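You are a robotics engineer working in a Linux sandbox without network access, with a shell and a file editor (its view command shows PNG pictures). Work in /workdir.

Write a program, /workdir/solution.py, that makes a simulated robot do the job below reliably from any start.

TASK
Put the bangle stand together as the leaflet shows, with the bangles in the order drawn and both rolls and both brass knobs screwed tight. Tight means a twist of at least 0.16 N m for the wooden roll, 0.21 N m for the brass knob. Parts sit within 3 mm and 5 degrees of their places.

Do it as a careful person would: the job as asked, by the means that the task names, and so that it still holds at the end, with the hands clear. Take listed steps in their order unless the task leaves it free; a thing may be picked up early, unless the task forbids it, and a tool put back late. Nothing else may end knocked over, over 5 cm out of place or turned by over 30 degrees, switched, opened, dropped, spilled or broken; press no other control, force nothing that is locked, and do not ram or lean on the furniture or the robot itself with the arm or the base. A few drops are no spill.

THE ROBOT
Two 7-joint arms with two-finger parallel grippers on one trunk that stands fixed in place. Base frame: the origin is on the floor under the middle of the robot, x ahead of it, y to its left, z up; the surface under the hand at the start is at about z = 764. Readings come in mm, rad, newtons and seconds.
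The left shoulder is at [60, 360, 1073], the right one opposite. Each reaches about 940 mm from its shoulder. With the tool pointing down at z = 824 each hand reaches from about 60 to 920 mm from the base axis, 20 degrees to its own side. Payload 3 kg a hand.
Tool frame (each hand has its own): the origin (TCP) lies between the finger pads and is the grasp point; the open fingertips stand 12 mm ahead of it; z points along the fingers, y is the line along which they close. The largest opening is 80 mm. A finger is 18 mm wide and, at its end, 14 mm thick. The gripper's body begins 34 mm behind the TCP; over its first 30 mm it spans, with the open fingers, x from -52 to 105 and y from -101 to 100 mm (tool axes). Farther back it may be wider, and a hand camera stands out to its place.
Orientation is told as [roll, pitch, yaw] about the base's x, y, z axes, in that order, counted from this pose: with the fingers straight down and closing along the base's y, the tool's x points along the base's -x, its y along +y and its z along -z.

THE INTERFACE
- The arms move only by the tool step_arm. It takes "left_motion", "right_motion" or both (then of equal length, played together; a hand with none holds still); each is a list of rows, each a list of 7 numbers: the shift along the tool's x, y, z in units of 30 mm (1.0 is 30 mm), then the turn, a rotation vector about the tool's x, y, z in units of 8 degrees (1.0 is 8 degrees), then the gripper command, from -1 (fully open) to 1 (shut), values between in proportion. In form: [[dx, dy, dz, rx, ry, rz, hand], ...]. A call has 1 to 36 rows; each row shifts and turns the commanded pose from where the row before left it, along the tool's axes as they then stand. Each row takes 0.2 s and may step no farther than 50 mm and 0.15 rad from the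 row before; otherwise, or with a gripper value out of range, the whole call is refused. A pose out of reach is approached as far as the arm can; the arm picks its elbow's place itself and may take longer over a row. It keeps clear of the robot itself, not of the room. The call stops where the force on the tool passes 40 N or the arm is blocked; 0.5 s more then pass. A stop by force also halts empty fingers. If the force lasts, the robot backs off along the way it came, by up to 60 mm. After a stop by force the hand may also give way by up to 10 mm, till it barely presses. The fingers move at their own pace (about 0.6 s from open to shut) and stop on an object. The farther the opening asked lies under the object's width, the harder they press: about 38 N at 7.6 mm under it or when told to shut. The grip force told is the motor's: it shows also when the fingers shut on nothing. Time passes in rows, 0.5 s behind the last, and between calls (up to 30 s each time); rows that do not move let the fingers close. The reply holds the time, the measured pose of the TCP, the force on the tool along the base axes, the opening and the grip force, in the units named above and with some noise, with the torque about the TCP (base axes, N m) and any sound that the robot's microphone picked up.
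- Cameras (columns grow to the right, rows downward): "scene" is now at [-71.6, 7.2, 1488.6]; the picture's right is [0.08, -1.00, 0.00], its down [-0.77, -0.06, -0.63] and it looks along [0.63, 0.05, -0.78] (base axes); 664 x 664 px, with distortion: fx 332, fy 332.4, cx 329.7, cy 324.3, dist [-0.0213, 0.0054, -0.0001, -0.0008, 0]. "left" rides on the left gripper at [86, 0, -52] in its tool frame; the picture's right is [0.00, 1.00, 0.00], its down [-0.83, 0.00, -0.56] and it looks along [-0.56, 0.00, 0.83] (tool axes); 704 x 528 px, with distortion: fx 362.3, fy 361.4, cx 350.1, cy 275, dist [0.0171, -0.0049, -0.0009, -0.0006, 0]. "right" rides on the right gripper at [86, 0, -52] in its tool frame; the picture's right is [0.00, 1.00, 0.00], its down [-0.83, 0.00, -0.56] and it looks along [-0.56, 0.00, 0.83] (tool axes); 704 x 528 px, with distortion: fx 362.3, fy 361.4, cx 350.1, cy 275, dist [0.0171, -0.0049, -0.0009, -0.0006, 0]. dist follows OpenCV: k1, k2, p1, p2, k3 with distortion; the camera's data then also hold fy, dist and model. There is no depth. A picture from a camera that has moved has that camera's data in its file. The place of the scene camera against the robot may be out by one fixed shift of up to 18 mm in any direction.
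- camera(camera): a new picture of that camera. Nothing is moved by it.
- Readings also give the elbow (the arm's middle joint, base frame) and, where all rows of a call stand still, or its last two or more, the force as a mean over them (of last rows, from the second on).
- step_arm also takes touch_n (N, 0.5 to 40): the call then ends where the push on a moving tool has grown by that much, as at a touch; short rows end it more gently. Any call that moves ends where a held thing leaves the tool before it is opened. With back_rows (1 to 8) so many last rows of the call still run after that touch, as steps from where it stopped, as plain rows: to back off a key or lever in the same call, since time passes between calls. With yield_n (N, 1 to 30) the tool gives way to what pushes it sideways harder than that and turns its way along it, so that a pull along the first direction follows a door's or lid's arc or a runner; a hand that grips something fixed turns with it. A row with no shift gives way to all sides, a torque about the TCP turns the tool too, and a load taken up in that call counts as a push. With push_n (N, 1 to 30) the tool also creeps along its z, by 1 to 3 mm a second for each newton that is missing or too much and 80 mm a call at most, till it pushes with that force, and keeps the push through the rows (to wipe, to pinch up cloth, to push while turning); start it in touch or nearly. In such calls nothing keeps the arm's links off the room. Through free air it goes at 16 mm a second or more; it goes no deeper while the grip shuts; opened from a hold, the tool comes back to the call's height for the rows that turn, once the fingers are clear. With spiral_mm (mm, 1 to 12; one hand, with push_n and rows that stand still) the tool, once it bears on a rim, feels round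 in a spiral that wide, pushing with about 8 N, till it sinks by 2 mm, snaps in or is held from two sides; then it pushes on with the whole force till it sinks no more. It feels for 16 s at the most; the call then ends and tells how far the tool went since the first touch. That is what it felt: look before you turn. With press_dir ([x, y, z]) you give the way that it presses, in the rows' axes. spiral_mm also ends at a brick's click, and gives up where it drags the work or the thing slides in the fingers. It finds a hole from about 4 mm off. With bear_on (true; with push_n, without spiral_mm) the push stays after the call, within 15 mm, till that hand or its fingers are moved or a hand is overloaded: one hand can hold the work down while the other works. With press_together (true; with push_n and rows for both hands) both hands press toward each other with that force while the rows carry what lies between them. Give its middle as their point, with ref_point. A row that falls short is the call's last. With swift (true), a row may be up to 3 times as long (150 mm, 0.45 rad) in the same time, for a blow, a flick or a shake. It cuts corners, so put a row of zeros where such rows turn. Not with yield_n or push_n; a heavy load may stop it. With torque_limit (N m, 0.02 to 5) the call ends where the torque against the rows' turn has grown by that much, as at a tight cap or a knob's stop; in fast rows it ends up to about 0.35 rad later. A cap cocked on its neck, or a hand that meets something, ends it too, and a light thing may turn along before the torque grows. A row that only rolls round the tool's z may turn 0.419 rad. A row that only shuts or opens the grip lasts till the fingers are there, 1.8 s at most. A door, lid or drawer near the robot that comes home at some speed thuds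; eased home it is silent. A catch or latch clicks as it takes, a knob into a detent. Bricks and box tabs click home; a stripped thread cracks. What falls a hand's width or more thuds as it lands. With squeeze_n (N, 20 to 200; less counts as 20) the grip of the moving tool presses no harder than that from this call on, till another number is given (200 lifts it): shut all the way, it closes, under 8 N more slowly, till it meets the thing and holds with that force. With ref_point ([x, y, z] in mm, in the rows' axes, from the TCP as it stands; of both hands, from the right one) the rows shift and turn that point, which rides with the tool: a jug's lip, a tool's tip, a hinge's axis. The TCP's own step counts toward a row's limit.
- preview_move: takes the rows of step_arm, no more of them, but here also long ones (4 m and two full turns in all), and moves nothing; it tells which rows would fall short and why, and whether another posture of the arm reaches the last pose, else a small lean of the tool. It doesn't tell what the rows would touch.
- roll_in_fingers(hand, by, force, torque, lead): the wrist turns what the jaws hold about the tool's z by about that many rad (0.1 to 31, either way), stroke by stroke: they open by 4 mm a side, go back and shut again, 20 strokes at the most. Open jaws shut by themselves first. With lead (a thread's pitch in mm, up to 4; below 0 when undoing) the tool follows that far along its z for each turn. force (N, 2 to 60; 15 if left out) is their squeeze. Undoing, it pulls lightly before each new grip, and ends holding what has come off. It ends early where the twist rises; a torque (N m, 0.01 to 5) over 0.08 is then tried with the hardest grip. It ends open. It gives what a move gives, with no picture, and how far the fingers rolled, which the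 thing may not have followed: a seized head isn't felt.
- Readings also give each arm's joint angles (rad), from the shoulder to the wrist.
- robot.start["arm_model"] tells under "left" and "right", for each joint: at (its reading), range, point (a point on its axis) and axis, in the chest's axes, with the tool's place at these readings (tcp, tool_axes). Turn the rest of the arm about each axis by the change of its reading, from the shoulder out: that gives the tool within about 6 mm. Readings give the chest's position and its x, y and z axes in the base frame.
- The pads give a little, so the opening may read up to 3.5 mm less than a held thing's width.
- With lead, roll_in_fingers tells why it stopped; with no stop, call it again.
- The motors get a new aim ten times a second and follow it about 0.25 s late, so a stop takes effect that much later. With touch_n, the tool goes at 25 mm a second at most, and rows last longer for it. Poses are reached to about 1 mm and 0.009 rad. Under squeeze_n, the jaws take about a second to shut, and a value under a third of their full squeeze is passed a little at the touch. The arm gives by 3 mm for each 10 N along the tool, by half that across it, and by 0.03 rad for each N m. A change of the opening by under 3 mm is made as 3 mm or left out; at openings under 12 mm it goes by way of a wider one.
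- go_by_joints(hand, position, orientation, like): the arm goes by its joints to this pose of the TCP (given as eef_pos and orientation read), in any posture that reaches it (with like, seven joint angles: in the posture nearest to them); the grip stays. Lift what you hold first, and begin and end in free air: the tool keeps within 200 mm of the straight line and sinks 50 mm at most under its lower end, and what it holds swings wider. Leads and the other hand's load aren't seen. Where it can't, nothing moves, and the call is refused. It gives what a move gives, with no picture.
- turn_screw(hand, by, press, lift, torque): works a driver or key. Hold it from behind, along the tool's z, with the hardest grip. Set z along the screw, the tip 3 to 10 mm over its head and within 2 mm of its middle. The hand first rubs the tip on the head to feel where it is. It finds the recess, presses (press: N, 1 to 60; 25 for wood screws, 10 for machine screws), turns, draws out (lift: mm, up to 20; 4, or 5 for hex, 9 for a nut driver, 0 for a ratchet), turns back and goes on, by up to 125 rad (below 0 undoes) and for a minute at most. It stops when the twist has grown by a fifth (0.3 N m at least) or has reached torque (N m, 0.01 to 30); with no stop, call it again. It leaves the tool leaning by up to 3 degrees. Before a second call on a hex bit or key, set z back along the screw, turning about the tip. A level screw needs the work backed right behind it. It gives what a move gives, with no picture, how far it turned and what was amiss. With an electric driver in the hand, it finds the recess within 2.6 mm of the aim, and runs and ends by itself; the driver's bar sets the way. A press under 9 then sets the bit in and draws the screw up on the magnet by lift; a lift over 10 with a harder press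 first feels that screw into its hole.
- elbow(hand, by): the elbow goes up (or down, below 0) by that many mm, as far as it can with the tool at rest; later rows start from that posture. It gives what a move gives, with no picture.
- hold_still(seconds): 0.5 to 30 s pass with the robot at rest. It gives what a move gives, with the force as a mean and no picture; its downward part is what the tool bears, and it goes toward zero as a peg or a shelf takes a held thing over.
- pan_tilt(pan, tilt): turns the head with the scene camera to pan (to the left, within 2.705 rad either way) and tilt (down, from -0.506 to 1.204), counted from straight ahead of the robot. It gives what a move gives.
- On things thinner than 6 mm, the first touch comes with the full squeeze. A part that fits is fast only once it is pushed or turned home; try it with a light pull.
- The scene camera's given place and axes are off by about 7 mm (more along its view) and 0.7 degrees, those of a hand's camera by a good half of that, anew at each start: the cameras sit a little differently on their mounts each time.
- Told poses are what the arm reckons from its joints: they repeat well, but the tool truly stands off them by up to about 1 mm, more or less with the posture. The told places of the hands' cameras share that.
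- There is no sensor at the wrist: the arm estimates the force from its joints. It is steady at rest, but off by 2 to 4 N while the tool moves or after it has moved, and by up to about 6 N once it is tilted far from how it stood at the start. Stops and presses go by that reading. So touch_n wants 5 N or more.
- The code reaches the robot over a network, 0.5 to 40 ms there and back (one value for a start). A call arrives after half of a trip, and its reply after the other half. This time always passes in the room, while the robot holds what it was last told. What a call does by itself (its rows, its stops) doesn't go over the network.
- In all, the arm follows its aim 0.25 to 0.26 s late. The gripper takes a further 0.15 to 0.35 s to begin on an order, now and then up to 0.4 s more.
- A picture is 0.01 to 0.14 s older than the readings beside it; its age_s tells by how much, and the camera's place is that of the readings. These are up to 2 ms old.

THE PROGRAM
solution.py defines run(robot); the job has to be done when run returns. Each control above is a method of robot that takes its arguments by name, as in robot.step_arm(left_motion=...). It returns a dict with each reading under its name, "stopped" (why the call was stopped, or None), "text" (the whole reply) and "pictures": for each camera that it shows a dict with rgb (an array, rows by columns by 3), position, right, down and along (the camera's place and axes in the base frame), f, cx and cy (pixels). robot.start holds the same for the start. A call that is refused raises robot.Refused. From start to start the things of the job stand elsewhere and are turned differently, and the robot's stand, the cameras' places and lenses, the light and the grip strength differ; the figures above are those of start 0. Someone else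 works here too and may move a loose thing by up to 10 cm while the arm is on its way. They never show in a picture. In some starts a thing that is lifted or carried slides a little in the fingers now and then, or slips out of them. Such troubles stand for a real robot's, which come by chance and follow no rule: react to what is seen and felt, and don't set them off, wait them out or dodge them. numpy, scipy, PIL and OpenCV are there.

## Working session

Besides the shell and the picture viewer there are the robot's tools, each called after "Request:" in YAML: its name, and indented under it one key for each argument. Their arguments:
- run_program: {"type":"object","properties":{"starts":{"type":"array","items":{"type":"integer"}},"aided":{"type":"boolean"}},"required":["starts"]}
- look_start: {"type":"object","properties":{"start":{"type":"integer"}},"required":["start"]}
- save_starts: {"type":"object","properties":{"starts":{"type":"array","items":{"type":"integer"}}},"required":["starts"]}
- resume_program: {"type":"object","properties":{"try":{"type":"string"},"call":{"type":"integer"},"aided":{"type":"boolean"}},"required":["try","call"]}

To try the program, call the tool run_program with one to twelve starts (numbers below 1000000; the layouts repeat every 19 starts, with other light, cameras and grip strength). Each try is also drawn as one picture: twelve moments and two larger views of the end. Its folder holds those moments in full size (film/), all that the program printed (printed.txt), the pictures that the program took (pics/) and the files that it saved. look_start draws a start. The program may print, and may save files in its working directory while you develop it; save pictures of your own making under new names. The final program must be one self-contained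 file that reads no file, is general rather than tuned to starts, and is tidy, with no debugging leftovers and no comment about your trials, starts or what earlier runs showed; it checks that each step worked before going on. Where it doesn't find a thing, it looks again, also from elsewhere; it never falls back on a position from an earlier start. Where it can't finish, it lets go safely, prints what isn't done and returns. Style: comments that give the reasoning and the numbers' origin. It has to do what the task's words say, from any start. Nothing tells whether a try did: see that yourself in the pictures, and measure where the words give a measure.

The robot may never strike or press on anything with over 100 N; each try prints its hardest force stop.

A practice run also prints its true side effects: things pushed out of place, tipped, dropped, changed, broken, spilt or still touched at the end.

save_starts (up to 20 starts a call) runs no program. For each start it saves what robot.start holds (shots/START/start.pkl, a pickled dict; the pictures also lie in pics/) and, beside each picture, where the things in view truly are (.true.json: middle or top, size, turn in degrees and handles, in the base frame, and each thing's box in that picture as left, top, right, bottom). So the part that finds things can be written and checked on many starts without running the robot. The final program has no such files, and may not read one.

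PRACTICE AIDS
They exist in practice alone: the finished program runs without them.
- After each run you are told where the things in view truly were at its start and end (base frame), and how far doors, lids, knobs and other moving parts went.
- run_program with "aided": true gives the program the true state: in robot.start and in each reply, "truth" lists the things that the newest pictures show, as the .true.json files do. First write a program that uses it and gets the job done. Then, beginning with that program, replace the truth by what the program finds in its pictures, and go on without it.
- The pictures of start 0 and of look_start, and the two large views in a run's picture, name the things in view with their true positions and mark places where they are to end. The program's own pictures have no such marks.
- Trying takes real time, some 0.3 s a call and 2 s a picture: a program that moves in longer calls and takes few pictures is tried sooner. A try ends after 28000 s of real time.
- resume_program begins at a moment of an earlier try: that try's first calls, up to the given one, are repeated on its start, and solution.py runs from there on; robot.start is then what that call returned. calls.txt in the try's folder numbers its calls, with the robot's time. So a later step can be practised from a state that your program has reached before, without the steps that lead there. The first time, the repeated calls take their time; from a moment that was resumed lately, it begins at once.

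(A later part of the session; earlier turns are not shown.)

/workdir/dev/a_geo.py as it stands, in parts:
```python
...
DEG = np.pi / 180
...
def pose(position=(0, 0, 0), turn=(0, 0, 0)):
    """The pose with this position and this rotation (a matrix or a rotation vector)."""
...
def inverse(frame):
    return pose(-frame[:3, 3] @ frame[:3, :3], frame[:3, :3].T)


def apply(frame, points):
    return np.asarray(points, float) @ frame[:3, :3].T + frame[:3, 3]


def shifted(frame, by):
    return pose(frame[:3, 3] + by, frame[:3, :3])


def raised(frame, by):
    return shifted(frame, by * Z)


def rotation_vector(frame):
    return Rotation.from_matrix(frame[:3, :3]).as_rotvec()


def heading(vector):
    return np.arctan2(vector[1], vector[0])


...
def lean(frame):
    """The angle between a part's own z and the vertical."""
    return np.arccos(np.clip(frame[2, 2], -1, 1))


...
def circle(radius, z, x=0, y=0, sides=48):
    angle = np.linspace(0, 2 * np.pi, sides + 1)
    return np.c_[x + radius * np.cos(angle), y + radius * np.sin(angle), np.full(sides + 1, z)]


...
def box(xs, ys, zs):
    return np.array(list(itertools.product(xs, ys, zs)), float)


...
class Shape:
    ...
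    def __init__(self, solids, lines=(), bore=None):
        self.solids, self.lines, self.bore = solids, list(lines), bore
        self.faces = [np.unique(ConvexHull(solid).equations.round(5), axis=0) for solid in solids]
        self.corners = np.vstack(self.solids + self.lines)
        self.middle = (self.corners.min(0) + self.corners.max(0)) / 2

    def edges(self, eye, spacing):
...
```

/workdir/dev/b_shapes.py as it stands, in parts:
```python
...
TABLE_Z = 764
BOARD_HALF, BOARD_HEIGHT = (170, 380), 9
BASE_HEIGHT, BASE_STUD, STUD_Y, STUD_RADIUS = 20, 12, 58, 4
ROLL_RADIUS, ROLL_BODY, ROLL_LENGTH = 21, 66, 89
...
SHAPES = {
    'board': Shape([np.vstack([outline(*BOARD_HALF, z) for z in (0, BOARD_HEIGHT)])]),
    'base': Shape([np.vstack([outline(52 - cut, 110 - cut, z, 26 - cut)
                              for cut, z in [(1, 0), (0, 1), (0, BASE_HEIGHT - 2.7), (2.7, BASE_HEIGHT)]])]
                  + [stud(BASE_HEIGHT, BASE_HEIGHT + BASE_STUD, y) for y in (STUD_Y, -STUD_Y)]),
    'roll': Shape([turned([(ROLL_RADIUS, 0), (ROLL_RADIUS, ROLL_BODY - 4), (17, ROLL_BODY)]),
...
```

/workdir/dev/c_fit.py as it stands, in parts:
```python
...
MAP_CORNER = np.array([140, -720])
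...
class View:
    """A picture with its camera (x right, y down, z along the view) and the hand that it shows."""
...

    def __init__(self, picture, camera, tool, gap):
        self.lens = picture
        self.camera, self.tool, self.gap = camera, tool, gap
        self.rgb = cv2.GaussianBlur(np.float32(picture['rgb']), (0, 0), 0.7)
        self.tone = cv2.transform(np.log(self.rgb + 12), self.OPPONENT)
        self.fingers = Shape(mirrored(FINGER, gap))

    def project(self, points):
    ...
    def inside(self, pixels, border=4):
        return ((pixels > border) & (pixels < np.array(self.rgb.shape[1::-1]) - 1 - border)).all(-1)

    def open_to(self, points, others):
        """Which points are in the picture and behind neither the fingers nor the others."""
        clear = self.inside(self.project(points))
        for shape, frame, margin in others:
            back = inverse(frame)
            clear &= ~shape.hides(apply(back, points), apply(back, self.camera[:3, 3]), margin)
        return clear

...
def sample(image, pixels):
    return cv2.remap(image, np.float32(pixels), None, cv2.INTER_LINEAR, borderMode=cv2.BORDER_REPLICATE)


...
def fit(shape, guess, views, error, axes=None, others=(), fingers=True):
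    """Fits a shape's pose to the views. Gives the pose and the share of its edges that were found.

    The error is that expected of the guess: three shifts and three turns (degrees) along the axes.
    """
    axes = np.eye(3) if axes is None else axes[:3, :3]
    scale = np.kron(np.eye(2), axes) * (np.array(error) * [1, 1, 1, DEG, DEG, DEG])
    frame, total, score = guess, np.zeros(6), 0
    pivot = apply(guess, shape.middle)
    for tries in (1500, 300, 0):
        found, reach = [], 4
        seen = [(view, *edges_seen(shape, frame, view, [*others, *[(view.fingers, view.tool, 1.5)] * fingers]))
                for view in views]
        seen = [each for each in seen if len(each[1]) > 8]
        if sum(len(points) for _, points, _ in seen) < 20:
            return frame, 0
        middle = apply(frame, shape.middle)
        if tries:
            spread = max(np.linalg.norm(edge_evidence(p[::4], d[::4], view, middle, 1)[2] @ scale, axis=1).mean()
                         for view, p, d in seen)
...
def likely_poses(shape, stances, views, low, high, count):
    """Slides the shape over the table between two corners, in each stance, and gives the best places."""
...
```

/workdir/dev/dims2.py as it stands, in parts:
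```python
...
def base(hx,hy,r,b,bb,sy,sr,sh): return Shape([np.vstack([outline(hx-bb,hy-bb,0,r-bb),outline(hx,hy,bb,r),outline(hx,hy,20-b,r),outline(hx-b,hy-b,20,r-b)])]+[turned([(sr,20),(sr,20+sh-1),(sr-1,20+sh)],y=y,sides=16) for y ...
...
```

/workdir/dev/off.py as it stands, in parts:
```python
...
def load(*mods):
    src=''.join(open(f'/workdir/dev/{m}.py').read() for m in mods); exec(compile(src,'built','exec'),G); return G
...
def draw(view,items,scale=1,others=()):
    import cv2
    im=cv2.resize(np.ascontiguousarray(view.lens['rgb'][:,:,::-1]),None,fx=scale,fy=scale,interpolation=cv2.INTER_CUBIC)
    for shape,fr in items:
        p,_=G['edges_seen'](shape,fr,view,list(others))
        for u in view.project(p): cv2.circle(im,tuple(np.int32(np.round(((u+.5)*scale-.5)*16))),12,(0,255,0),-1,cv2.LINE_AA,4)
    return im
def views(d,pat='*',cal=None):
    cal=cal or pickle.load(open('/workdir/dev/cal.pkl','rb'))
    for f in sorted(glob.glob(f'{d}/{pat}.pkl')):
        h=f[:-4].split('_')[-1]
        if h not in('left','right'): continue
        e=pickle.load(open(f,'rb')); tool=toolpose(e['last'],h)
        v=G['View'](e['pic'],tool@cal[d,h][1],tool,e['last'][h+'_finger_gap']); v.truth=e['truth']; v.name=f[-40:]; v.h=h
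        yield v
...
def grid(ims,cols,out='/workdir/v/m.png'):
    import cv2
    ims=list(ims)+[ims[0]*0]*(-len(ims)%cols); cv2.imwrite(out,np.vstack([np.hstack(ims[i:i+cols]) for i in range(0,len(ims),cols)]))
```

```bash
cd /workdir/dev; cat ex7.py; cat sq.py; cd ../runs/008_start37; python3 /workdir/dev/sq.py log.txt 2>/dev/null | cut -c1-230 | tail -75; cat printed.txt | tail -30 | cut -c1-300
```

```text
def run(robot):
    L=Arm(robot,'left'); Rr=Arm(robot,'right'); var=variant(); log('VAR',var)
    base=np.array(things(robot.start,'bangle stand base')[0]['centre'])
    def tr(tag=''):
        r=L.last
        ro=[t for t in things(r,'wooden roll') if t['tilt']<20]; b=things(r,'bangle stand base'); k=[t for t in things(r,'brass knob') if t['centre'][2]>800]
        log(tag,'t',r['time_s'],'p',r['left_eef_pos'],'yaw',r['left_orientation'][2],'F',r['left_wrist_force'],'T',r['left_torque'],'g',r['left_finger_gap'],r['left_gripper_force'],'| roll',[(t['centre'],t['yaw'],t['tilt']) for t in ro],'base',[(t['centre'][:2],t['yaw']) for t in b],[(t['centre'],t['yaw'],t['tilt']) for t in k],str(r['stopped'])[:150],[l for l in r['text'].split('\n') if not any(l.startswith(k) for k in ('left_','right_','chest','head','time_s','left joints','right joints','stopped'))])
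    roll=np.array([t for t in things(robot.start,'wooden roll') if t['tilt']==0][0]['centre'])
    Rr.move([450,-400,1000],down())
    L.move([*roll[:2],920],down()); L.hand(70); L.move([*roll[:2],836],step=20); L.hand(0,squeeze_n=30); L.move([*roll[:2],900])
    st=base[:2]+[0,60]
    L.move([*st,900]); L.move([*st,872]); L.pic(); L.move([*st,850],step=2,touch_n=5); tr('touch'); L.still(4,push_n=10,spiral_mm=5); tr('spiral')
    if var in(0,2):
        hp=base[:2]+[-25,-98]; RH=down(90,-30)
        Rr.g=1; Rr.move([*hp,900]+np.array([0,-40,0]),RH); Rr.move([*hp,815]); Rr.move([*hp,795],step=3,touch_n=5); Rr.still(3,push_n=15,bear_on=True,say=True)
        robot.camera(camera='scene')
    L.hand(54); L.sync(); tr('open'); L.turn(-np.radians(70)); L.pic()
    for i in range(6):
        L.hand(0,squeeze_n=20)
        if var in (0,2): L.turn(5.3)
        else: L.turn(5.3,push_n=10)
        tr('stroke'); L.hand(54); L.sync(); p=L.cp.copy(); p[2]=860-i; L.move(p); L.turn(-5.3); L.pic(); tr('back')
    if var==0:
        for i in range(3):
            r=L.last=robot.roll_in_fingers(hand='left',by=6,force=15,torque=0.3,lead=1.25); tr('rif')
            if r['stopped']: break
        for tq in (0.3,0.5,0.8,1.2,2):
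            r=L.last=robot.roll_in_fingers(hand='left',by=1.5,force=15,torque=tq,lead=1.25); tr('rif %s'%tq)
    else:
        k={} if var==2 else dict(push_n=[0,12,0,20][var])
        for j,sq in enumerate((20,20,200)):
            L.hand(0,squeeze_n=sq); L.still(3,**k); tr('shut')
            for i in range(13):
                L.rows([[0,0,0,0,0,np.degrees(.2)/8,1]]*2+[[0,0,0,0,0,0,1]]*2,**k); tr()
            L.hand(54); tr('open'); L.sync(); p=L.cp.copy(); p[2]=855; L.move(p); L.turn(-5.2); L.pic(); tr('back')
    L.pic(); robot.camera(camera='scene')
import sys,re
for l in open(sys.argv[1]):
    l=l.rstrip()
    if 'TRUE' in l:
        if 'roll' in l and ' 90 [' in l: continue
        print(' |',re.sub(r'\.0|TRUE|bangle stand |wooden |,','',l).strip(),end=''); continue
    m=re.search(r't=(\S+) p=\[(.*?)\] o=\[(.*?)\] F=\[(.*?)\] T=\[(.*?)\] gap=(\S+) gf=(\S+) stop=(.*)',l)
    if m:
        rest=m.group(8); q=re.search(r', (-?[\d.]+)\]$',rest)
        st=re.sub(r'\[[-\d., ]*\]$','',rest).replace('None','').replace('[]','').replace('stopped in ','').replace('(left hand)','').strip()
        print('\n'+l[:m.start()]+m.group(1),'p',m.group(2).replace(',',''),'F',m.group(4).replace(',',''),'Tz',m.group(5).split(',')[2].strip(),'g',m.group(6),m.group(7),'q7',q.group(1) if q else '',st[:int(sys.argv[2]) if len(sys.argv)>2 else 40],end='')
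    else: print('\n'+l,end='')
print()

VAR 1
6.6 11.5 p 545.3 80.0 866.6 F -1.8 -0.8 -0.8 Tz 0.11 g 41.2 30.3 q7 0.588 row 5 : the force on the tool changed by
touch t 11.5 p [545.3, 80.0, 866.6] yaw 0.0 F [-1.8, -0.8, -0.8] T [0.05, 0.02, 0.11] g 41.2 30.3 | roll [([545.0, 80.0, 848.0], -90.0, 0)] base [([545.0, 20.0], -90.0)] [] stopped in row 5 (left hand): the force on the tool chang
spiral t 29.0 p [543.1, 74.9, 861.0] yaw 0.002 F [2.1, -0.7, 6.5] T [0.3, 0.1, 0.04] g 41.2 30.1 | roll [([543.0, 75.0, 843.0], -90.0, 0)] base [([542.0, 17.0], -92.0)] [] None ['the left tool went since the first touch: [-2.2, -5
open t 30.5 p [543.0, 74.9, 860.9] yaw 0.002 F [-1.0, -0.6, -1.4] T [0.3, 0.17, 0.03] g 54.0 0.0 | roll [([543.0, 75.0, 843.0], -90.0, 0)] base [([542.0, 17.0], -91.0)] [] None []
stroke t 37.3 p [540.3, 75.8, 855.4] yaw 2.202 F [-3.8, 0.7, 9.4] T [0.24, 0.03, 0.08] g 41.4 18.4 | roll [([541.0, 76.0, 842.0], -33.0, 0)] base [([540.0, 18.0], -90.0)] [] None []
back t 42.4 p [541.3, 76.3, 856.7] yaw 1.229 F [-0.4, -0.4, -0.8] T [0.2, -0.14, -0.06] g 54.5 0.1 | roll [([541.0, 76.0, 842.0], -33.0, 0)] base [([540.0, 18.0], -90.0)] [] None []
stroke t 47.8 p [541.0, 75.0, 854.9] yaw 2.203 F [-4.7, 3.2, 9.9] T [0.16, -0.22, 0.01] g 41.0 18.5 | roll [([541.0, 75.0, 841.0], 25.0, 0)] base [([540.0, 17.0], -91.0)] [] None []
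back t 53.1 p [540.7, 75.8, 854.9] yaw 1.231 F [-0.5, -0.6, -0.2] T [0.07, 0.03, -0.03] g 53.9 0.0 | roll [([541.0, 75.0, 841.0], 25.0, 0)] base [([540.0, 17.0], -91.0)] [] None []
stroke t 58.5 p [540.5, 75.6, 852.9] yaw 2.208 F [-2.9, 2.1, 8.0] T [0.1, 0.25, 0.31] g 41.4 17.3 | roll [([541.0, 75.0, 840.0], 82.0, 0)] base [([540.0, 17.0], -90.0)] [] None []
back t 63.9 p [540.6, 76.1, 853.8] yaw 1.229 F [-0.1, -0.3, -1.9] T [0.07, -0.11, 0.08] g 53.5 0.1 | roll [([541.0, 75.0, 840.0], 82.0, 0)] base [([540.0, 17.0], -90.0)] [] None []
stroke t 69.4 p [540.7, 75.1, 852.4] yaw 2.204 F [-3.6, 2.0, 6.9] T [0.21, 0.12, 0.14] g 40.9 17.7 | roll [([541.0, 75.0, 838.0], 138.0, 0)] base [([540.0, 17.0], -90.0)] [] None []
back t 74.7 p [540.5, 75.5, 852.8] yaw 1.225 F [-0.4, -0.3, -2.2] T [0.22, -0.02, -0.04] g 53.9 0.1 | roll [([541.0, 75.0, 838.0], 138.0, 0)] base [([540.0, 17.0], -90.0)] [] None []
stroke t 80.2 p [541.6, 75.4, 850.0] yaw 2.213 F [-1.4, 2.1, 10.9] T [0.01, 0.08, 0.17] g 41.2 17.0 | roll [([542.0, 75.0, 838.0], -154.0, 0)] base [([490.0, 50.0], -154.0)] [] None []
back t 85.5 p [540.3, 75.5, 850.9] yaw 1.231 F [-1.1, -0.7, -2.8] T [0.28, -0.23, 0.02] g 54.2 0.1 | roll [([542.0, 75.0, 838.0], -154.0, 0)] base [([490.0, 50.0], -154.0)] [] None []
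stroke t 91.2 p [541.7, 74.4, 849.9] yaw 2.215 F [-2.3, -0.1, 10.9] T [0.08, 0.09, 0.31] g 41.3 16.4 | roll [([543.0, 73.0, 838.0], -85.0, 0)] base [([547.0, 15.0], -85.0)] [] None []
back t 96.3 p [540.4, 75.8, 849.4] yaw 1.229 F [-0.5, 0.3, -1.4] T [0.03, 0.08, 0.08] g 54.3 0.0 | roll [([543.0, 73.0, 838.0], -85.0, 0)] base [([547.0, 15.0], -85.0)] [] None []
shut t 98.9 p [540.8, 75.4, 849.4] yaw 1.217 F [-4.7, 2.8, 11.9] T [0.02, 0.27, 0.08] g 41.9 18.4 | roll [([540.0, 73.0, 838.0], -84.0, 0)] base [([546.0, 15.0], -84.0)] [] None []
 t 100.2 p [541.4, 74.7, 848.2] yaw 0.832 F [-4.6, -0.2, 11.8] T [0.23, -0.12, 0.37] g 41.3 16.1 | roll [([539.0, 72.0, 838.0], -97.0, 0)] base [([532.0, 15.0], -97.0)] [] None []
 t 101.5 p [541.4, 74.5, 848.1] yaw 0.436 F [-0.6, -0.1, 11.0] T [0.39, 0.28, 0.45] g 41.4 16.6 | roll [([538.0, 73.0, 838.0], -118.0, 0)] base [([511.0, 22.0], -118.0)] [] None []
 t 102.8 p [542.3, 74.3, 848.4] yaw 0.033 F [-1.5, 0.4, 12.8] T [-0.07, 0.24, 0.31] g 41.4 16.6 | roll [([539.0, 74.0, 838.0], -141.0, 0)] base [([494.0, 37.0], -141.0)] [] None []
 t 104.1 p [542.3, 74.5, 848.4] yaw -0.365 F [-0.8, 0.9, 12.5] T [-0.07, 0.04, 0.48] g 41.6 16.9 | roll [([539.0, 76.0, 838.0], -162.0, 0)] base [([484.0, 58.0], -162.0)] [] None []
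 t 105.4 p [541.9, 74.4, 848.4] yaw -0.763 F [0.6, -0.9, 13.0] T [0.22, 0.2, 0.4] g 42.0 18.1 | roll [([539.0, 77.0, 838.0], -179.0, 0)] base [([481.0, 76.0], -179.0)] [] None []
 t 106.7 p [542.8, 74.6, 848.4] yaw -1.166 F [1.1, -0.7, 12.4] T [-0.05, 0.24, 0.5] g 42.0 18.8 | roll [([541.0, 78.0, 838.0], 158.0, 0)] base [([488.0, 100.0], 157.0)] [] None []
 t 108.0 p [542.7, 74.0, 848.4] yaw -1.567 F [0.4, -2.1, 12.1] T [0.12, 0.15, 0.39] g 42.0 18.1 | roll [([543.0, 78.0, 838.0], 135.0, 0)] base [([502.0, 119.0], 135.0)] [] None []
 t 109.3 p [542.4, 73.6, 848.2] yaw -1.967 F [0.7, -2.8, 11.6] T [0.03, 0.37, 0.29] g 42.0 18.0 | roll [([544.0, 77.0, 838.0], 112.0, 0)] base [([522.0, 131.0], 112.0)] [] None []
 t 110.6 p [542.3, 74.1, 848.1] yaw -2.365 F [-0.1, 1.2, 12.9] T [-0.18, 0.22, 0.43] g 42.0 18.0 | roll [([545.0, 77.0, 838.0], 89.0, 0)] base [([546.0, 135.0], 89.0)] [] None []
 t 111.9 p [541.9, 74.0, 848.2] yaw -2.77 F [0.7, -2.5, 10.1] T [0.3, 0.21, 0.32] g 42.0 18.3 | roll [([545.0, 75.0, 838.0], 66.0, 0)] base [([569.0, 128.0], 66.0)] [] None []
 t 113.2 p [541.7, 73.5, 848.1] yaw 3.117 F [-1.9, -2.2, 13.1] T [0.5, 0.35, 0.33] g 42.0 17.8 | roll [([545.0, 73.0, 838.0], 43.0, 0)] base [([588.0, 113.0], 43.0)] [] None []
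 t 114.5 p [541.9, 73.8, 848.1] yaw 2.717 F [-1.8, -1.5, 13.1] T [0.21, 0.27, 0.48] g 42.0 18.1 | roll [([545.0, 72.0, 838.0], 20.0, 0)] base [([600.0, 92.0], 20.0)] [] None []
 t 115.8 p [541.8, 73.5, 848.1] yaw 2.316 F [-1.6, -2.2, 12.9] T [0.25, 0.16, 0.36] g 42.0 18.0 | roll [([544.0, 71.0, 838.0], -3.0, 0)] base [([602.0, 68.0], -3.0)] [] None []
open t 117.2 p [541.8, 73.5, 848.2] yaw 2.316 F [-0.5, -1.0, -0.3] T [0.24, -0.03, -0.05] g 54.0 0.1 | roll [([544.0, 71.0, 838.0], -3.0, 0)] base [([602.0, 68.0], -3.0)] [] None []
back t 121.0 p [540.9, 75.8, 848.1] yaw 1.227 F [0.5, -0.7, -0.8] T [0.09, 0.03, -0.14] g 54.0 0.1 | roll [([544.0, 71.0, 838.0], -3.0, 0)] base [([602.0, 68.0], -3.0)] [] None []
shut t 123.8 p [541.0, 76.0, 848.0] yaw 1.218 F [-5.6, 1.5, 12.5] T [0.13, -0.01, -0.08] g 41.6 18.3 | roll [([540.0, 73.0, 838.0], -4.0, 0)] base [([598.0, 69.0], -4.0)] [] None []
 t 125.1 p [542.1, 73.9, 848.2] yaw 0.831 F [-2.0, -2.1, 12.0] T [-0.15, 0.14, 0.49] g 41.9 18.6 | roll [([540.0, 72.0, 838.0], -25.0, 0)] base [([593.0, 47.0], -25.0)] [] None []
 t 126.4 p [541.9, 74.0, 848.2] yaw 0.435 F [-1.8, -2.0, 12.0] T [0.23, 0.28, 0.44] g 41.9 18.9 | roll [([539.0, 73.0, 838.0], -47.0, 0)] base [([578.0, 30.0], -47.0)] [] None []
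 t 127.7 p [541.9, 73.9, 848.2] yaw 0.035 F [-2.1, -0.9, 12.3] T [0.36, 0.15, 0.21] g 41.9 18.0 | roll [([539.0, 74.0, 838.0], -70.0, 0)] base [([559.0, 19.0], -70.0)] [] None []
 t 129.0 p [542.2, 74.4, 848.2] yaw -0.367 F [-2.9, -1.4, 12.9] T [0.15, 0.13, 0.44] g 41.9 18.7 | roll [([539.0, 75.0, 838.0], -93.0, 0)] base [([536.0, 17.0], -93.0)] [] None []
 t 130.3 p [541.5, 74.5, 848.2] yaw -0.765 F [-1.9, -1.6, 10.8] T [0.4, 0.05, 0.45] g 41.9 17.8 | roll [([539.0, 77.0, 838.0], -116.0, 0)] base [([514.0, 24.0], -116.0)] [] None []
 t 131.6 p [542.0, 74.9, 848.2] yaw -1.166 F [0.5, -0.1, 11.9] T [0.19, 0.22, 0.75] g 41.9 18.6 | roll [([541.0, 78.0, 838.0], -139.0, 0)] base [([497.0, 39.0], -139.0)] [] None []
 t 132.9 p [541.6, 74.9, 848.2] yaw -1.565 F [-2.7, 1.1, 12.7] T [0.03, 0.25, 0.44] g 41.9 18.6 | roll [([542.0, 78.0, 838.0], -161.0, 0)] base [([487.0, 59.0], -161.0)] [] None []
 t 134.2 p [542.2, 75.3, 848.1] yaw -1.965 F [-2.8, 1.7, 13.7] T [0.16, 0.0, 0.31] g 41.9 18.2 | roll [([543.0, 78.0, 838.0], 177.0, 0)] base [([485.0, 82.0], 177.0)] [] None []
 t 135.5 p [541.9, 75.1, 848.0] yaw -2.363 F [-2.8, 2.0, 13.8] T [0.19, 0.02, 0.48] g 41.9 18.2 | roll [([544.0, 77.0, 838.0], 154.0, 0)] base [([492.0, 103.0], 154.0)] [] None []
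 t 136.8 p [542.0, 74.8, 848.1] yaw -2.765 F [-1.1, -1.6, 11.6] T [0.31, -0.03, 0.19] g 41.9 18.4 | roll [([545.0, 76.0, 838.0], 131.0, 0)] base [([507.0, 120.0], 131.0)] [] None []
 t 138.1 p [542.0, 74.8, 848.0] yaw 3.119 F [-3.0, -0.5, 12.6] T [0.15, 0.01, 0.41] g 41.9 18.8 | roll [([545.0, 75.0, 838.0], 108.0, 0)] base [([527.0, 130.0], 108.0)] [] None []
 t 139.4 p [541.9, 74.4, 848.0] yaw 2.719 F [-1.7, 0.2, 10.9] T [0.29, 0.21, 0.48] g 41.9 19.0 | roll [([545.0, 73.0, 838.0], 85.0, 0)] base [([550.0, 131.0], 85.0)] [] None []
 t 140.7 p [541.9, 73.6, 848.0] yaw 2.318 F [0.2, -1.4, 11.5] T [0.2, 0.13, 0.44] g 41.9 18.6 | roll [([544.0, 71.0, 838.0], 62.0, 0)] base [([571.0, 123.0], 62.0)] [] None []
open t 142.2 p [541.9, 73.5, 848.1] yaw 2.318 F [1.3, 0.3, -1.3] T [0.07, -0.08, 0.04] g 53.9 0.1 | roll [([544.0, 71.0, 838.0], 62.0, 0)] base [([571.0, 123.0], 62.0)] [] None []
back t 146.0 p [540.8, 76.1, 848.1] yaw 1.232 F [-0.9, 0.8, -0.9] T [0.04, -0.09, 0.27] g 53.9 0.0 | roll [([544.0, 71.0, 838.0], 62.0, 0)] base [([571.0, 123.0], 62.0)] [] None []
shut t 148.2 p [540.5, 75.7, 848.3] yaw 1.223 F [-5.4, 2.1, 13.3] T [0.35, 0.19, -0.04] g 41.3 29.4 | roll [([540.0, 73.0, 838.0], 61.0, 0)] base [([568.0, 124.0], 61.0)] [] None []
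 t 149.6 p [541.8, 73.6, 848.3] yaw 0.831 F [0.2, -2.0, 11.8] T [0.42, 0.17, 0.32] g 41.3 29.8 | roll [([540.0, 71.0, 838.0], 38.0, 0)] base [([585.0, 107.0], 38.0)] [] None []
 t 150.8 p [541.6, 73.2, 848.3] yaw 0.431 F [-1.0, -0.4, 12.6] T [0.14, 0.16, 0.22] g 41.3 30.1 | roll [([539.0, 72.0, 838.0], 15.0, 0)] base [([595.0, 87.0], 15.0)] [] None []
 t 152.2 p [541.8, 73.5, 848.3] yaw 0.031 F [-0.2, -2.3, 11.5] T [0.22, -0.24, 0.38] g 41.3 29.8 | roll [([539.0, 73.0, 838.0], -8.0, 0)] base [([596.0, 66.0], -8.0)] [] None []
 t 153.5 p [541.0, 73.7, 848.5] yaw -0.366 F [-2.4, -1.7, 12.2] T [0.2, 0.06, 0.27] g 41.3 30.0 | roll [([538.0, 75.0, 838.0], -30.0, 0)] base [([588.0, 46.0], -30.0)] [] None []
 t 154.8 p [541.8, 72.7, 848.3] yaw -0.764 F [-0.6, -3.2, 13.2] T [0.07, 0.29, 0.17] g 41.3 30.5 | roll [([540.0, 75.0, 838.0], -53.0, 0)] base [([574.0, 29.0], -53.0)] [] None []
 t 156.1 p [541.5, 74.0, 848.2] yaw -1.166 F [-2.3, -1.8, 12.2] T [0.08, -0.02, 0.41] g 41.4 30.1 | roll [([540.0, 77.0, 838.0], -76.0, 0)] base [([554.0, 20.0], -76.0)] [] None []
 t 157.4 p [541.6, 74.3, 848.3] yaw -1.566 F [-2.7, 1.7, 13.1] T [0.16, 0.12, 0.43] g 41.4 30.4 | roll [([541.0, 78.0, 838.0], -99.0, 0)] base [([532.0, 20.0], -99.0)] [] None []
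 t 158.7 p [541.5, 74.0, 848.3] yaw -1.963 F [-0.5, -2.6, 11.6] T [0.31, 0.18, 0.46] g 41.4 29.8 | roll [([543.0, 77.0, 838.0], -122.0, 0)] base [([512.0, 28.0], -122.0)] [] None []
 t 160.0 p [541.2, 74.2, 848.3] yaw -2.365 F [-1.7, 0.9, 13.1] T [0.01, 0.11, 0.45] g 41.4 29.5 | roll [([543.0, 77.0, 838.0], -145.0, 0)] base [([496.0, 43.0], -145.0)] [] None []
 t 161.3 p [541.2, 74.6, 848.3] yaw -2.764 F [-0.4, 0.2, 12.1] T [0.27, -0.1, 0.37] g 41.4 29.8 | roll [([544.0, 76.0, 838.0], -168.0, 0)] base [([487.0, 64.0], -168.0)] [] None []
 t 162.6 p [541.4, 74.5, 848.2] yaw 3.119 F [-1.9, 0.4, 11.5] T [0.29, -0.04, 0.36] g 41.4 30.0 | roll [([544.0, 75.0, 838.0], 170.0, 0)] base [([487.0, 85.0], 170.0)] [] None []
 t 163.9 p [541.9, 75.1, 848.1] yaw 2.719 F [0.2, 0.6, 12.6] T [0.13, 0.18, 0.63] g 41.4 29.7 | roll [([544.0, 74.0, 838.0], 147.0, 0)] base [([496.0, 106.0], 147.0)] [] None []
 t 165.2 p [542.0, 74.8, 848.3] yaw 2.32 F [-1.3, -0.1, 11.2] T [0.12, 0.06, 0.47] g 41.4 29.9 | roll [([544.0, 72.0, 838.0], 124.0, 0)] base [([511.0, 121.0], 124.0)] [] None []
open t 166.5 p [541.8, 74.6, 848.3] yaw 2.32 F [-1.4, -0.7, -2.1] T [0.06, -0.1, 0.07] g 54.5 0.0 | roll [([544.0, 72.0, 838.0], 124.0, 0)] base [([511.0, 120.0], 124.0)] [] None []
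back t 170.3 p [540.7, 75.6, 848.4] yaw 1.232 F [0.2, -0.6, -0.6] T [-0.01, 0.02, -0.11] g 54.5 0.1 | roll [([544.0, 72.0, 838.0], 124.0, 0)] base [([511.0, 120.0], 124.0)] [] None []
```

```bash
cd /workdir/dev; cat > t9.py <<'E'
from off import *
import cv2
g=load('a_geo','b_shapes','c_fit'); globals().update({k:v for k,v in g.items() if not k.startswith('__')})
ims=[]
for d in sorted(glob.glob('/workdir/runs/009_*')):
    V=list(views(d,'sv*')); t=[t for v in V for t in v.truth if t['name'].endswith('leaflet')][0]
    T=pose([*t['centre'][:2],764],Z*(t['yaw']+90)*DEG)@pose(-96.5*X)
    F,s=fit(SHAPES['leaflet'],T,V,[3,3,1,.3,.3,1]); print(d[-8:],t['centre'],t['size'],round(s,2),(inverse(T)@F)[:3,3].round(1),(rotation_vector(inverse(T)@F)/DEG).round(1))
    if d[-2:] in('95','01'):
        for v in V[2:]: ims.append(draw(v,[(SHAPES['leaflet'],F)])[::-1,::-1][:330])
grid(ims,2)
E
python3 t9.py
```

```text
start100 [985.0, 129.0, 897.0] [420.0, 193.0, 265.0] 0.58 [-0.6 -0.7  0.6] [0.1 0.4 0.2]
start101 [949.0, 150.0, 897.0] [420.0, 193.0, 265.0] 0.51 [ 3.2 -1.3 -0.7] [ 0.1 -0.   0.3]
start103 [1040.0, -6.0, 897.0] [420.0, 193.0, 265.0] 0.69 [0.7 0.1 1.1] [ 0.1  0.2 -0.4]
start110 [891.0, 57.0, 897.0] [420.0, 193.0, 265.0] 0.52 [-0.  -0.6  0.5] [0.2 0.4 0.1]
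_start95 [946.0, 186.0, 897.0] [420.0, 193.0, 265.0] 0.59 [ 0.2  0.1 -1.1] [ 0.1 -0.  -0.2]
_start96 [864.0, 108.0, 897.0] [420.0, 193.0, 265.0] 0.51 [ 1.5  1.3 -0. ] [0.1 0.3 0.1]
_start97 [943.0, 92.0, 897.0] [420.0, 193.0, 265.0] 0.56 [ 0.3 -1.3  1. ] [0.  0.4 0.2]
_start98 [892.0, 131.0, 897.0] [420.0, 193.0, 265.0] 0.6 [ 0.3 -0.2 -1.3] [0.1 0.  0.3]
```

View /workdir/v/m.png

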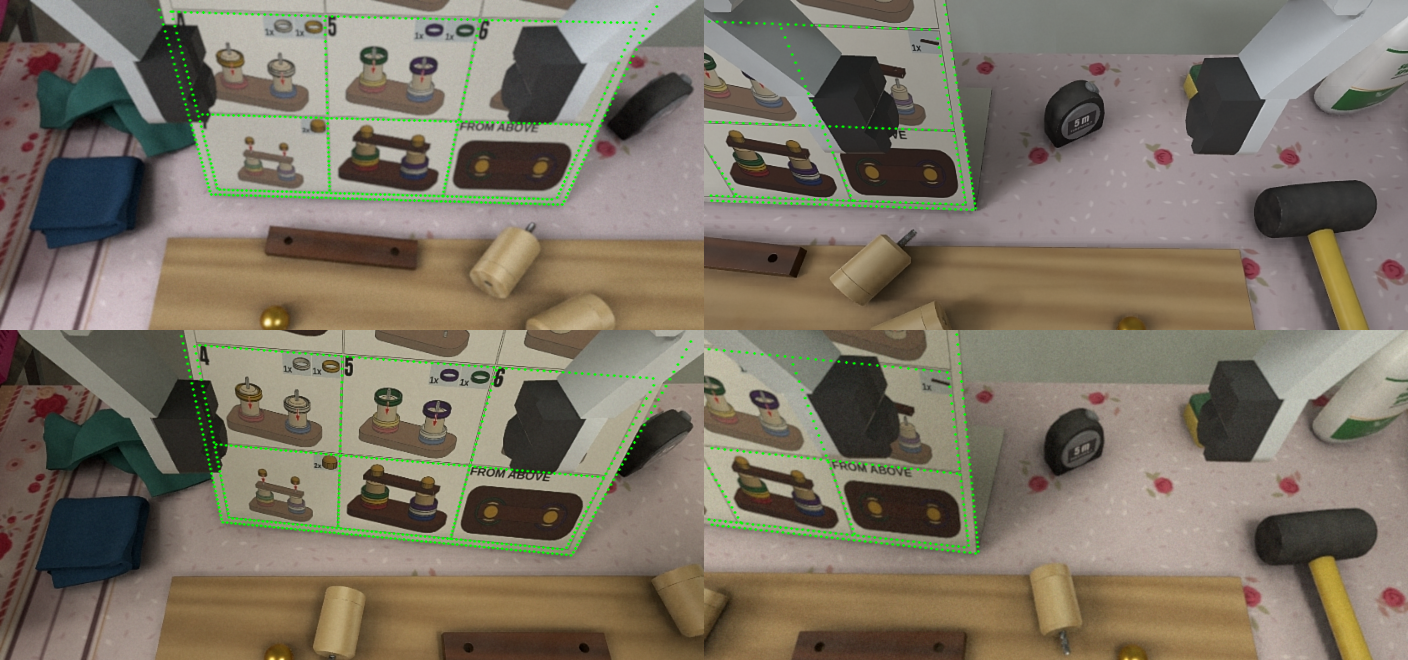

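```bash
cd /workdir/dev; python3 - <<'E'
import re
s=open('a_geo.py').read()
s=s.replace('''        self.middle = (self.corners.min(0) + self.corners.max(0)) / 2
''','''        self.low, self.high = self.corners.min(0), self.corners.max(0)
        self.middle = (self.low + self.high) / 2

    @functools.cached_property
    def skin(self):
        """Points about 3 mm apart all over the surface."""
        random, points = np.random.default_rng(0), [self.corners]
        for solid in self.solids:
            for triangle in solid[ConvexHull(solid).simplices]:
                area = np.linalg.norm(np.cross(*(triangle[1:] - triangle[0]))) / 2
                points.append(random.dirichlet([0.7] * 3, int(area / 3) + 1) @ triangle)
        points = np.vstack(points)
        return points[np.unique((points / 3).round(), axis=0, return_index=True)[1]]

    @functools.cached_property
    def core(self):
        """Points well inside the material, at which a picture shows the thing's colour."""
        if self.bore:
            return circle(self.bore[0] + 1.4, 0.7 * self.bore[1], sides=32)
        body = self.solids[0]
        return body.mean(0) + 0.6 * (self.skin[::len(self.skin) // 60] - body.mean(0))
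''')
s=s.replace('''def rotation_vector(frame):''','''def spun(frame, angle, about=None):
    """The pose turned about the vertical through a point (its own origin if none is given)."""
    about = frame[:3, 3] if about is None else about
    return pose(about, angle * Z) @ shifted(frame, -about)


def unit(vector):
    return vector / (np.linalg.norm(vector) + 1e-12)


def rotation_vector(frame):''')
open('a_geo.py','w').write(s)
s=open('c_fit.py').read()
s=s.replace('''    def __init__(self, picture, camera, tool, gap):
        self.lens = picture
''','''    def __init__(self, hand, picture, camera, tool, gap):
        self.hand, self.lens = hand, picture
''')
s=s.replace("        found, reach = [], 4\n","        reach = 4\n")
open('c_fit.py','w').write(s)
s=open('off.py').read()
s=s.replace("G['View'](e['pic']","G['View'](h,e['pic']")
open('off.py','w').write(s)
s=open('b_shapes.py').read()
s+='''
# The fingers' sharp edges as the hand's camera sees them, from which its true place is found.
FINGER_EDGES = [np.array(line, float) for line in (
    [(9, 0, 10.3), (9, 14.45, 10.3), (9, 14.45, -5)], [(9, 9.35, 10.3), (9, 9.35, -5)],
    [(9, 8.2, -5), (-8, 8.2, -5), (-8, 1, -5)], [(9, 16.45, -6), (9, 26.7, -21)])]
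CAMERA_MOUNT = pose([86.4, 0, -52.4], -34.25 * DEG * Y) @ pose(turn=90 * DEG * Z)
# The hand behind the fingers as boxes: body, cable box, camera, wrist.
HAND = [box((-21, 21), (-101, 101), (-105, -34)), box((-52, -21), (-25, 25), (-105, -47)),
        box((21, 108), (-24, 24), (-90, -54)), box((-50, 50), (-50, 50), (-270, -105))]
'''
open('b_shapes.py','w').write(s)
E
cat > d_see.py <<'E'


# ---------------------------------------------------------------- what is on the table

def yaws(start, stop, step, stance=np.eye(4)):
    return [pose(turn=angle * DEG * Z) @ stance for angle in np.arange(start, stop, step)]


def on_its_side(radius, middle):
    return pose(radius * Z, 90 * DEG * Y) @ pose(-middle * Z)


# For each kind: the ways it can rest, and how many places the search proposes.
STANCES = {
    'board': (yaws(-12, 12, 1), 3),
    'leaflet': (yaws(-20, 21, 2), 25),
    'base': (yaws(-90, 90, 6), 4),
    'bar': (yaws(-90, 90, 6), 8),
    'bangle': ([np.eye(4)], 16),
    'knob': ([np.eye(4)], 16),
    'roll': ([np.eye(4)] + yaws(0, 360, 10, on_its_side(ROLL_RADIUS, ROLL_BODY / 2)), 60),
}
KIT = {'bar': 1, 'bangle': 6, 'knob': 2, 'roll': 2}

# Hues (see View.tone) less that of the kit's board, which cancels light and colour cast,
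# and how far from them a picture may be.
HUES = {
    'base': ((0.03, -0.28), 0.3), 'bar': ((0.08, -0.22), 0.35),
    'roll': ((-0.08, -0.04), 0.15), 'knob': ((0.06, 0.92), 0.35),
    'red bangle': ((1.2, -0.2), 0.7), 'blue bangle': ((-0.6, -1.25), 0.6),
    'yellow bangle': ((0.03, 1.5), 0.9), 'white bangle': ((-0.23, -0.33), 0.3),
    'green bangle': ((-0.95, 0.25), 0.7), 'purple bangle': ((0.4, -1.4), 0.6),
}
# True things show 0.45 to 0.85 of their edges, chance likenesses of the right hue less than 0.35.
SEEN = 0.38


class Part:
    def __init__(self, kind, frame):
        self.kind, self.name, self.frame, self.shape = kind, kind, frame, SHAPES[kind]

    @property
    def middle(self):
        return apply(self.frame, self.shape.solids[0].mean(0))

    @property
    def cloud(self):
        return apply(self.frame, self.shape.skin)

    @property
    def occluder(self):
        return self.shape, self.frame, 1.0

    def covers(self, points, margin=0):
        """Which points lie over or under the box round the thing."""
        local = apply(inverse(self.frame), points)
        return (np.abs(local - self.shape.middle) < (self.shape.high - self.shape.low) / 2 + margin)[..., :2].all(-1)


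class Room:
    """What is known of the table: the board, the leaflet, the stand so far, loose parts and clutter."""

    def __init__(self):
        self.board = self.leaflet = self.base = None
        self.built, self.loose = [], []
        self.clutter = np.zeros((0, 3))
        self.board_hue = {}

    def things(self, without=None):
        return [part for part in (self.leaflet, self.base, *self.built, *self.loose) if part and part is not without]

    def ground(self, points, margin=0):
        """The height of the table, the board or the base under each point."""
        heights = np.full(np.shape(points)[:-1], float(TABLE_Z))
        for part, thickness in ((self.board, BOARD_HEIGHT), (self.base, BASE_HEIGHT)):
            if part:
                heights = np.where(part.covers(points, margin), part.frame[2, 3] + thickness, heights)
        return heights

    def move_stand(self, frame):
        change = frame @ inverse(self.base.frame)
        for part in (self.base, *self.built):
            part.frame = change @ part.frame

    def occluders(self, part):
        return [other.occluder for other in self.things(part)
                if other.kind != 'leaflet' and np.linalg.norm(other.middle - part.middle) < 170]

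    def name_by_hue(self, part, views, slack=1.0):
        """Gives the part the name that its hue has among its kind; tells whether there is one."""
        core, hues = apply(part.frame, part.shape.core), []
        for view in views:
            shown = core[view.open_to(core, [(view.fingers, view.tool, 2)])]
            if len(shown):
                hues.extend(sample(view.tone, view.project(shown)[None])[0, :, 1:] - self.board_hue[view.hand])
        if not hues:
            return False
        miss, name = min((np.linalg.norm(np.median(hues, 0) - hue) / spread, name)
                         for name, (hue, spread) in HUES.items() if name.endswith(part.kind))
        part.name = name
        return miss < slack

    def refine(self, part, views, shift, turn):
        """Fits a resting part, which lies flat unless it is over an edge. Gives the share of edges seen."""
        flat = part.kind not in KIT or np.ptp(self.ground(part.cloud)) == 0
        error = (shift, shift, 0.7, 0.3, 0.3, turn) if flat else (shift, shift, 4, 6, 6, turn)
        part.frame, score = fit(part.shape, part.frame, views, error, others=self.occluders(part))
        return score

    def search(self, kind, views, low, high):
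        """The things of one kind between two corners of the table, the best seen first."""
        stances, count = STANCES[kind]
        coloured = kind not in ('board', 'leaflet')
        found = []

        def taken(part, by):
            return any(np.linalg.norm(part.cloud[:, :2] - other.middle[:2], axis=1).min() < 6
                       or np.linalg.norm(part.middle[:2] - other.middle[:2]) < 20 for other in by)

        for guess in likely_poses(SHAPES[kind], stances, views, low, high, count):
            guess = raised(guess, self.ground(guess[:3, 3]))
            # A lying part's two ends look much alike from afar.
            for angle in (0, np.pi) if lean(guess) > 1 else (0,):
                part = Part(kind, guess)
                part.frame = spun(guess, angle, part.middle)
                if taken(part, self.loose) or coloured and not self.name_by_hue(part, views, 1.6):
                    continue
                score = self.refine(part, views, 7 if kind == 'leaflet' else 4, 4 if kind in KIT else 1.5)
                if score > SEEN and (not coloured or self.name_by_hue(part, views)):
                    found.append((score, part))
        best = []
        for score, part in sorted(found, key=lambda each: -each[0]):
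            part.score = score
            if not taken(part, best + self.loose) and not (kind == 'bangle' and part.name in [p.name for p in best]):
                best.append(part)
        return best

    def take_in(self, views):
        """Finds everything anew in views that cover the table. Tells whether board and base are there."""
        before, self.base, self.board, self.loose = self.base, None, None, []
        self.board, *_ = self.search('board', views, (380, -350), (950, 350)) + [None]
        if self.board:
            for hand in {view.hand for view in views}:
                tones = [sample(view.tone, pixels[None, view.inside(pixels)])[0] for view in views
                         for pixels in [view.project(self.board.cloud[::50])]
                         if view.hand == hand and view.inside(pixels).any()]
                self.board_hue.setdefault(hand, np.median(np.vstack(tones), 0)[1:])
            centre = self.board.middle[:2]
            low, high = np.maximum(centre - (380, 520), MAP_CORNER), centre + (350, 520)
            board, self.board = self.board, None
            self.leaflet, *_ = self.search('leaflet', views, centre + (120, -300), centre + (400, 300)) + [self.leaflet]
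            self.board = board
            built, self.built = self.built, []
            base, *_ = self.search('base', views, low, high) + [None]
            self.built = built
        self.base = before
        if not self.board or not base:
            return False
        if before:
            # The base looks the same after half a turn; it has not been turned that far.
            self.move_stand(spun(base.frame, np.pi * (base.frame[:3, 1] @ before.frame[:3, 1] < 0)))
        else:
            self.base = base
        for kind, count in KIT.items():
            count -= sum(part.kind == kind for part in self.built)
            if count:
                self.loose += self.search(kind, views, low, high)[:count + 5]
        return True
E
cat > t10.py <<'E'
from off import *
import cv2
g=load('a_geo','b_shapes','c_fit','d_see'); globals().update({k:v for k,v in g.items() if not k.startswith('__')})
for d in sorted(glob.glob('/workdir/runs/009_*'))[int(sys.argv[1]):int(sys.argv[2])]:
    V=list(views(d,'sv*')); TT=[t for v in V for t in v.truth]; t0=time.time()
    room=Room(); ok=room.take_in(V); o=[]
    for p in [room.board]+room.things():
        c=apply(p.frame,[96.5,0,0] if p.kind=='leaflet' else p.shape.middle)
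        e=min([np.linalg.norm(c[:2]-t['centre'][:2]) for t in TT if t['name'].endswith(p.name)]+[999])
        o.append(f"{p.name.split()[0]} {p.score:.2f}/{e:.1f}"+(f" L{lean(p.frame)/DEG:.0f}" if lean(p.frame)>.03 else ''))
    print(d[-8:],f'{time.time()-t0:.0f}s',' | '.join(o),flush=True)
E
export OMP_NUM_THREADS=1 OPENBLAS_NUM_THREADS=1; python3 t10.py 0 4 > /tmp/a & python3 t10.py 4 8 > /tmp/b; wait; cat /tmp/a /tmp/b
```

```text
start100 24s board 0.83/0.3 | leaflet 0.59/0.7 | base 0.59/0.3 | bar 0.77/0.1 | white 0.82/0.6 | purple 0.68/0.9 | green 0.68/0.8 | blue 0.67/0.6 | red 0.65/0.0 | yellow 0.61/1.0 | knob 0.74/0.5 | knob 0.67/0.4 | roll 0.52/0.6 L90 | roll 0.48/0.5 L90
start101 23s board 0.57/0.7 | leaflet 0.51/3.2 | base 0.48/0.2 | bar 0.68/3.6 L12 | bar 0.44/321.4 | bar 0.39/382.6 | white 0.73/1.5 | red 0.69/0.9 | green 0.63/1.1 | blue 0.55/3.2 | yellow 0.52/1.3 | purple 0.51/3.2 | knob 0.69/1.0 | knob 0.52/3.1 | roll 0.55/2.2 L89
start103 25s board 0.75/0.5 | leaflet 0.69/1.1 | base 0.64/595.4 | bar 0.78/1.0 | bar 0.44/200.8 | bar 0.40/206.1 | bar 0.38/521.4 | white 0.72/0.6 | red 0.72/1.2 | purple 0.67/1.5 | green 0.66/3.3 L5 | blue 0.65/0.9 | yellow 0.65/0.8 | knob 0.71/1.6 | knob 0.62/0.9 | roll 0.53/0.3 L90 | roll 0.51/0.4 L90
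start110 23s board 0.80/0.1 | leaflet 0.53/0.4 | base 0.51/0.3 | bar 0.65/0.6 | green 0.69/0.4 | red 0.67/0.6 | purple 0.65/1.2 | white 0.64/0.4 | blue 0.60/0.1 | yellow 0.54/0.6 | knob 0.70/0.9 | knob 0.68/0.3 | roll 0.48/0.7 L90 | roll 0.46/0.6 L90
_start95 30s board 0.84/0.2 | leaflet 0.59/0.3 | base 0.51/1.1 | bar 0.72/0.2 | bar 0.47/479.8 | bar 0.43/511.9 | bar 0.40/102.8 L3 | blue 0.71/0.5 | green 0.68/0.9 | red 0.68/0.3 | purple 0.67/0.6 | white 0.58/0.8 L6 | yellow 0.57/1.2 | knob 0.74/0.4 | knob 0.69/0.6 | roll 0.54/0.9 L90
_start96 21s board 0.73/0.4 | leaflet 0.51/2.0 | base 0.65/596.5 | bar 0.65/0.3 | bar 0.41/262.9 | red 0.71/1.1 | white 0.71/1.2 L3 | blue 0.68/0.3 | purple 0.66/0.9 | green 0.62/1.4 | yellow 0.59/1.1 | knob 0.73/0.1 | knob 0.63/1.7 | roll 0.46/0.4 L90 | roll 0.45/2.5 L90
_start97 21s board 0.76/0.3 | leaflet 0.56/1.0 | base 0.52/0.5 | bar 0.68/0.8 | white 0.71/180.4 | purple 0.68/0.9 | red 0.67/0.4 | blue 0.66/0.2 | yellow 0.59/0.8 | knob 0.69/0.9 | knob 0.67/0.3 | roll 0.49/1.8 L90 | roll 0.46/0.8 L90
_start98 22s board 0.86/0.5 | leaflet 0.60/0.3 | base 0.60/0.1 | bar 0.81/0.2 | bar 0.47/510.4 | bar 0.39/75.8 | white 0.71/0.7 L3 | red 0.70/0.3 | blue 0.69/0.2 | purple 0.67/0.8 | green 0.63/1.9 L2 | yellow 0.59/0.8 | knob 0.74/0.2 | knob 0.70/0.4 | roll 0.58/1.1 L91 | roll 0.57/0.1
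```

```bash
cd /workdir/dev; cat > t11.py <<'E'
from off import *
import cv2
g=load('a_geo','b_shapes','c_fit','d_see'); globals().update({k:v for k,v in g.items() if not k.startswith('__')})
ims=[]
for s in(95,101,97,96):
    d=f'/workdir/runs/009_start{s}'
    V=list(views(d,'sv*')); TT=[t for v in V for t in v.truth]
    room=Room(); room.take_in(V)
    if s in(95,101):
        c=room.board.middle[:2]
        C=likely_poses(SHAPES['roll'],STANCES['roll'][0],V,c-(380,520),c+(350,520),400)
        for t in {tuple(t['centre']) for t in TT if t['name'].endswith('roll')}:
            for i,T in enumerate(C):
                if np.linalg.norm(T[:2,3]+33*T[:2,2]-t[:2])<30:
                    p=Part('roll',raised(T,773)); h=room.name_by_hue(p,V,1.6); sc=room.refine(p,V,4,4); print(s,t,i,(T[:2,3]+44.5*T[:2,2]-t[:2]).round(),round(heading(T[:,2])/DEG),h,round(sc,2),room.name_by_hue(p,V))
    else:
        print(room.base.frame[:3,3])
        for v in V[:2]: ims.append(draw(v,[(p.shape,p.frame) for p in room.things()])[::-1,::-1])
grid(ims,2)
E
python3 t11.py
```

```text
95 (750.0, -106.0, 794.0) 15 [25.  6.] 10 True 0.37 True
95 (750.0, -106.0, 794.0) 161 [-14.  -4.] 0 True 0.22 True
95 (726.0, 260.0, 794.0) 6 [ 3. -0.] 170 True 0.46 True
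101 (693.0, -5.0, 794.0) 9 [  6. -11.] 0 True 0.21 True
101 (774.0, 26.0, 794.0) 8 [2. 2.] -40 True 0 True
101 (774.0, 26.0, 794.0) 100 [31. 11.] 30 True 0.17 False
[595.51103989 -30.02112152 771.92119727]
[618.04911704 611.988302   764.09921708]
```

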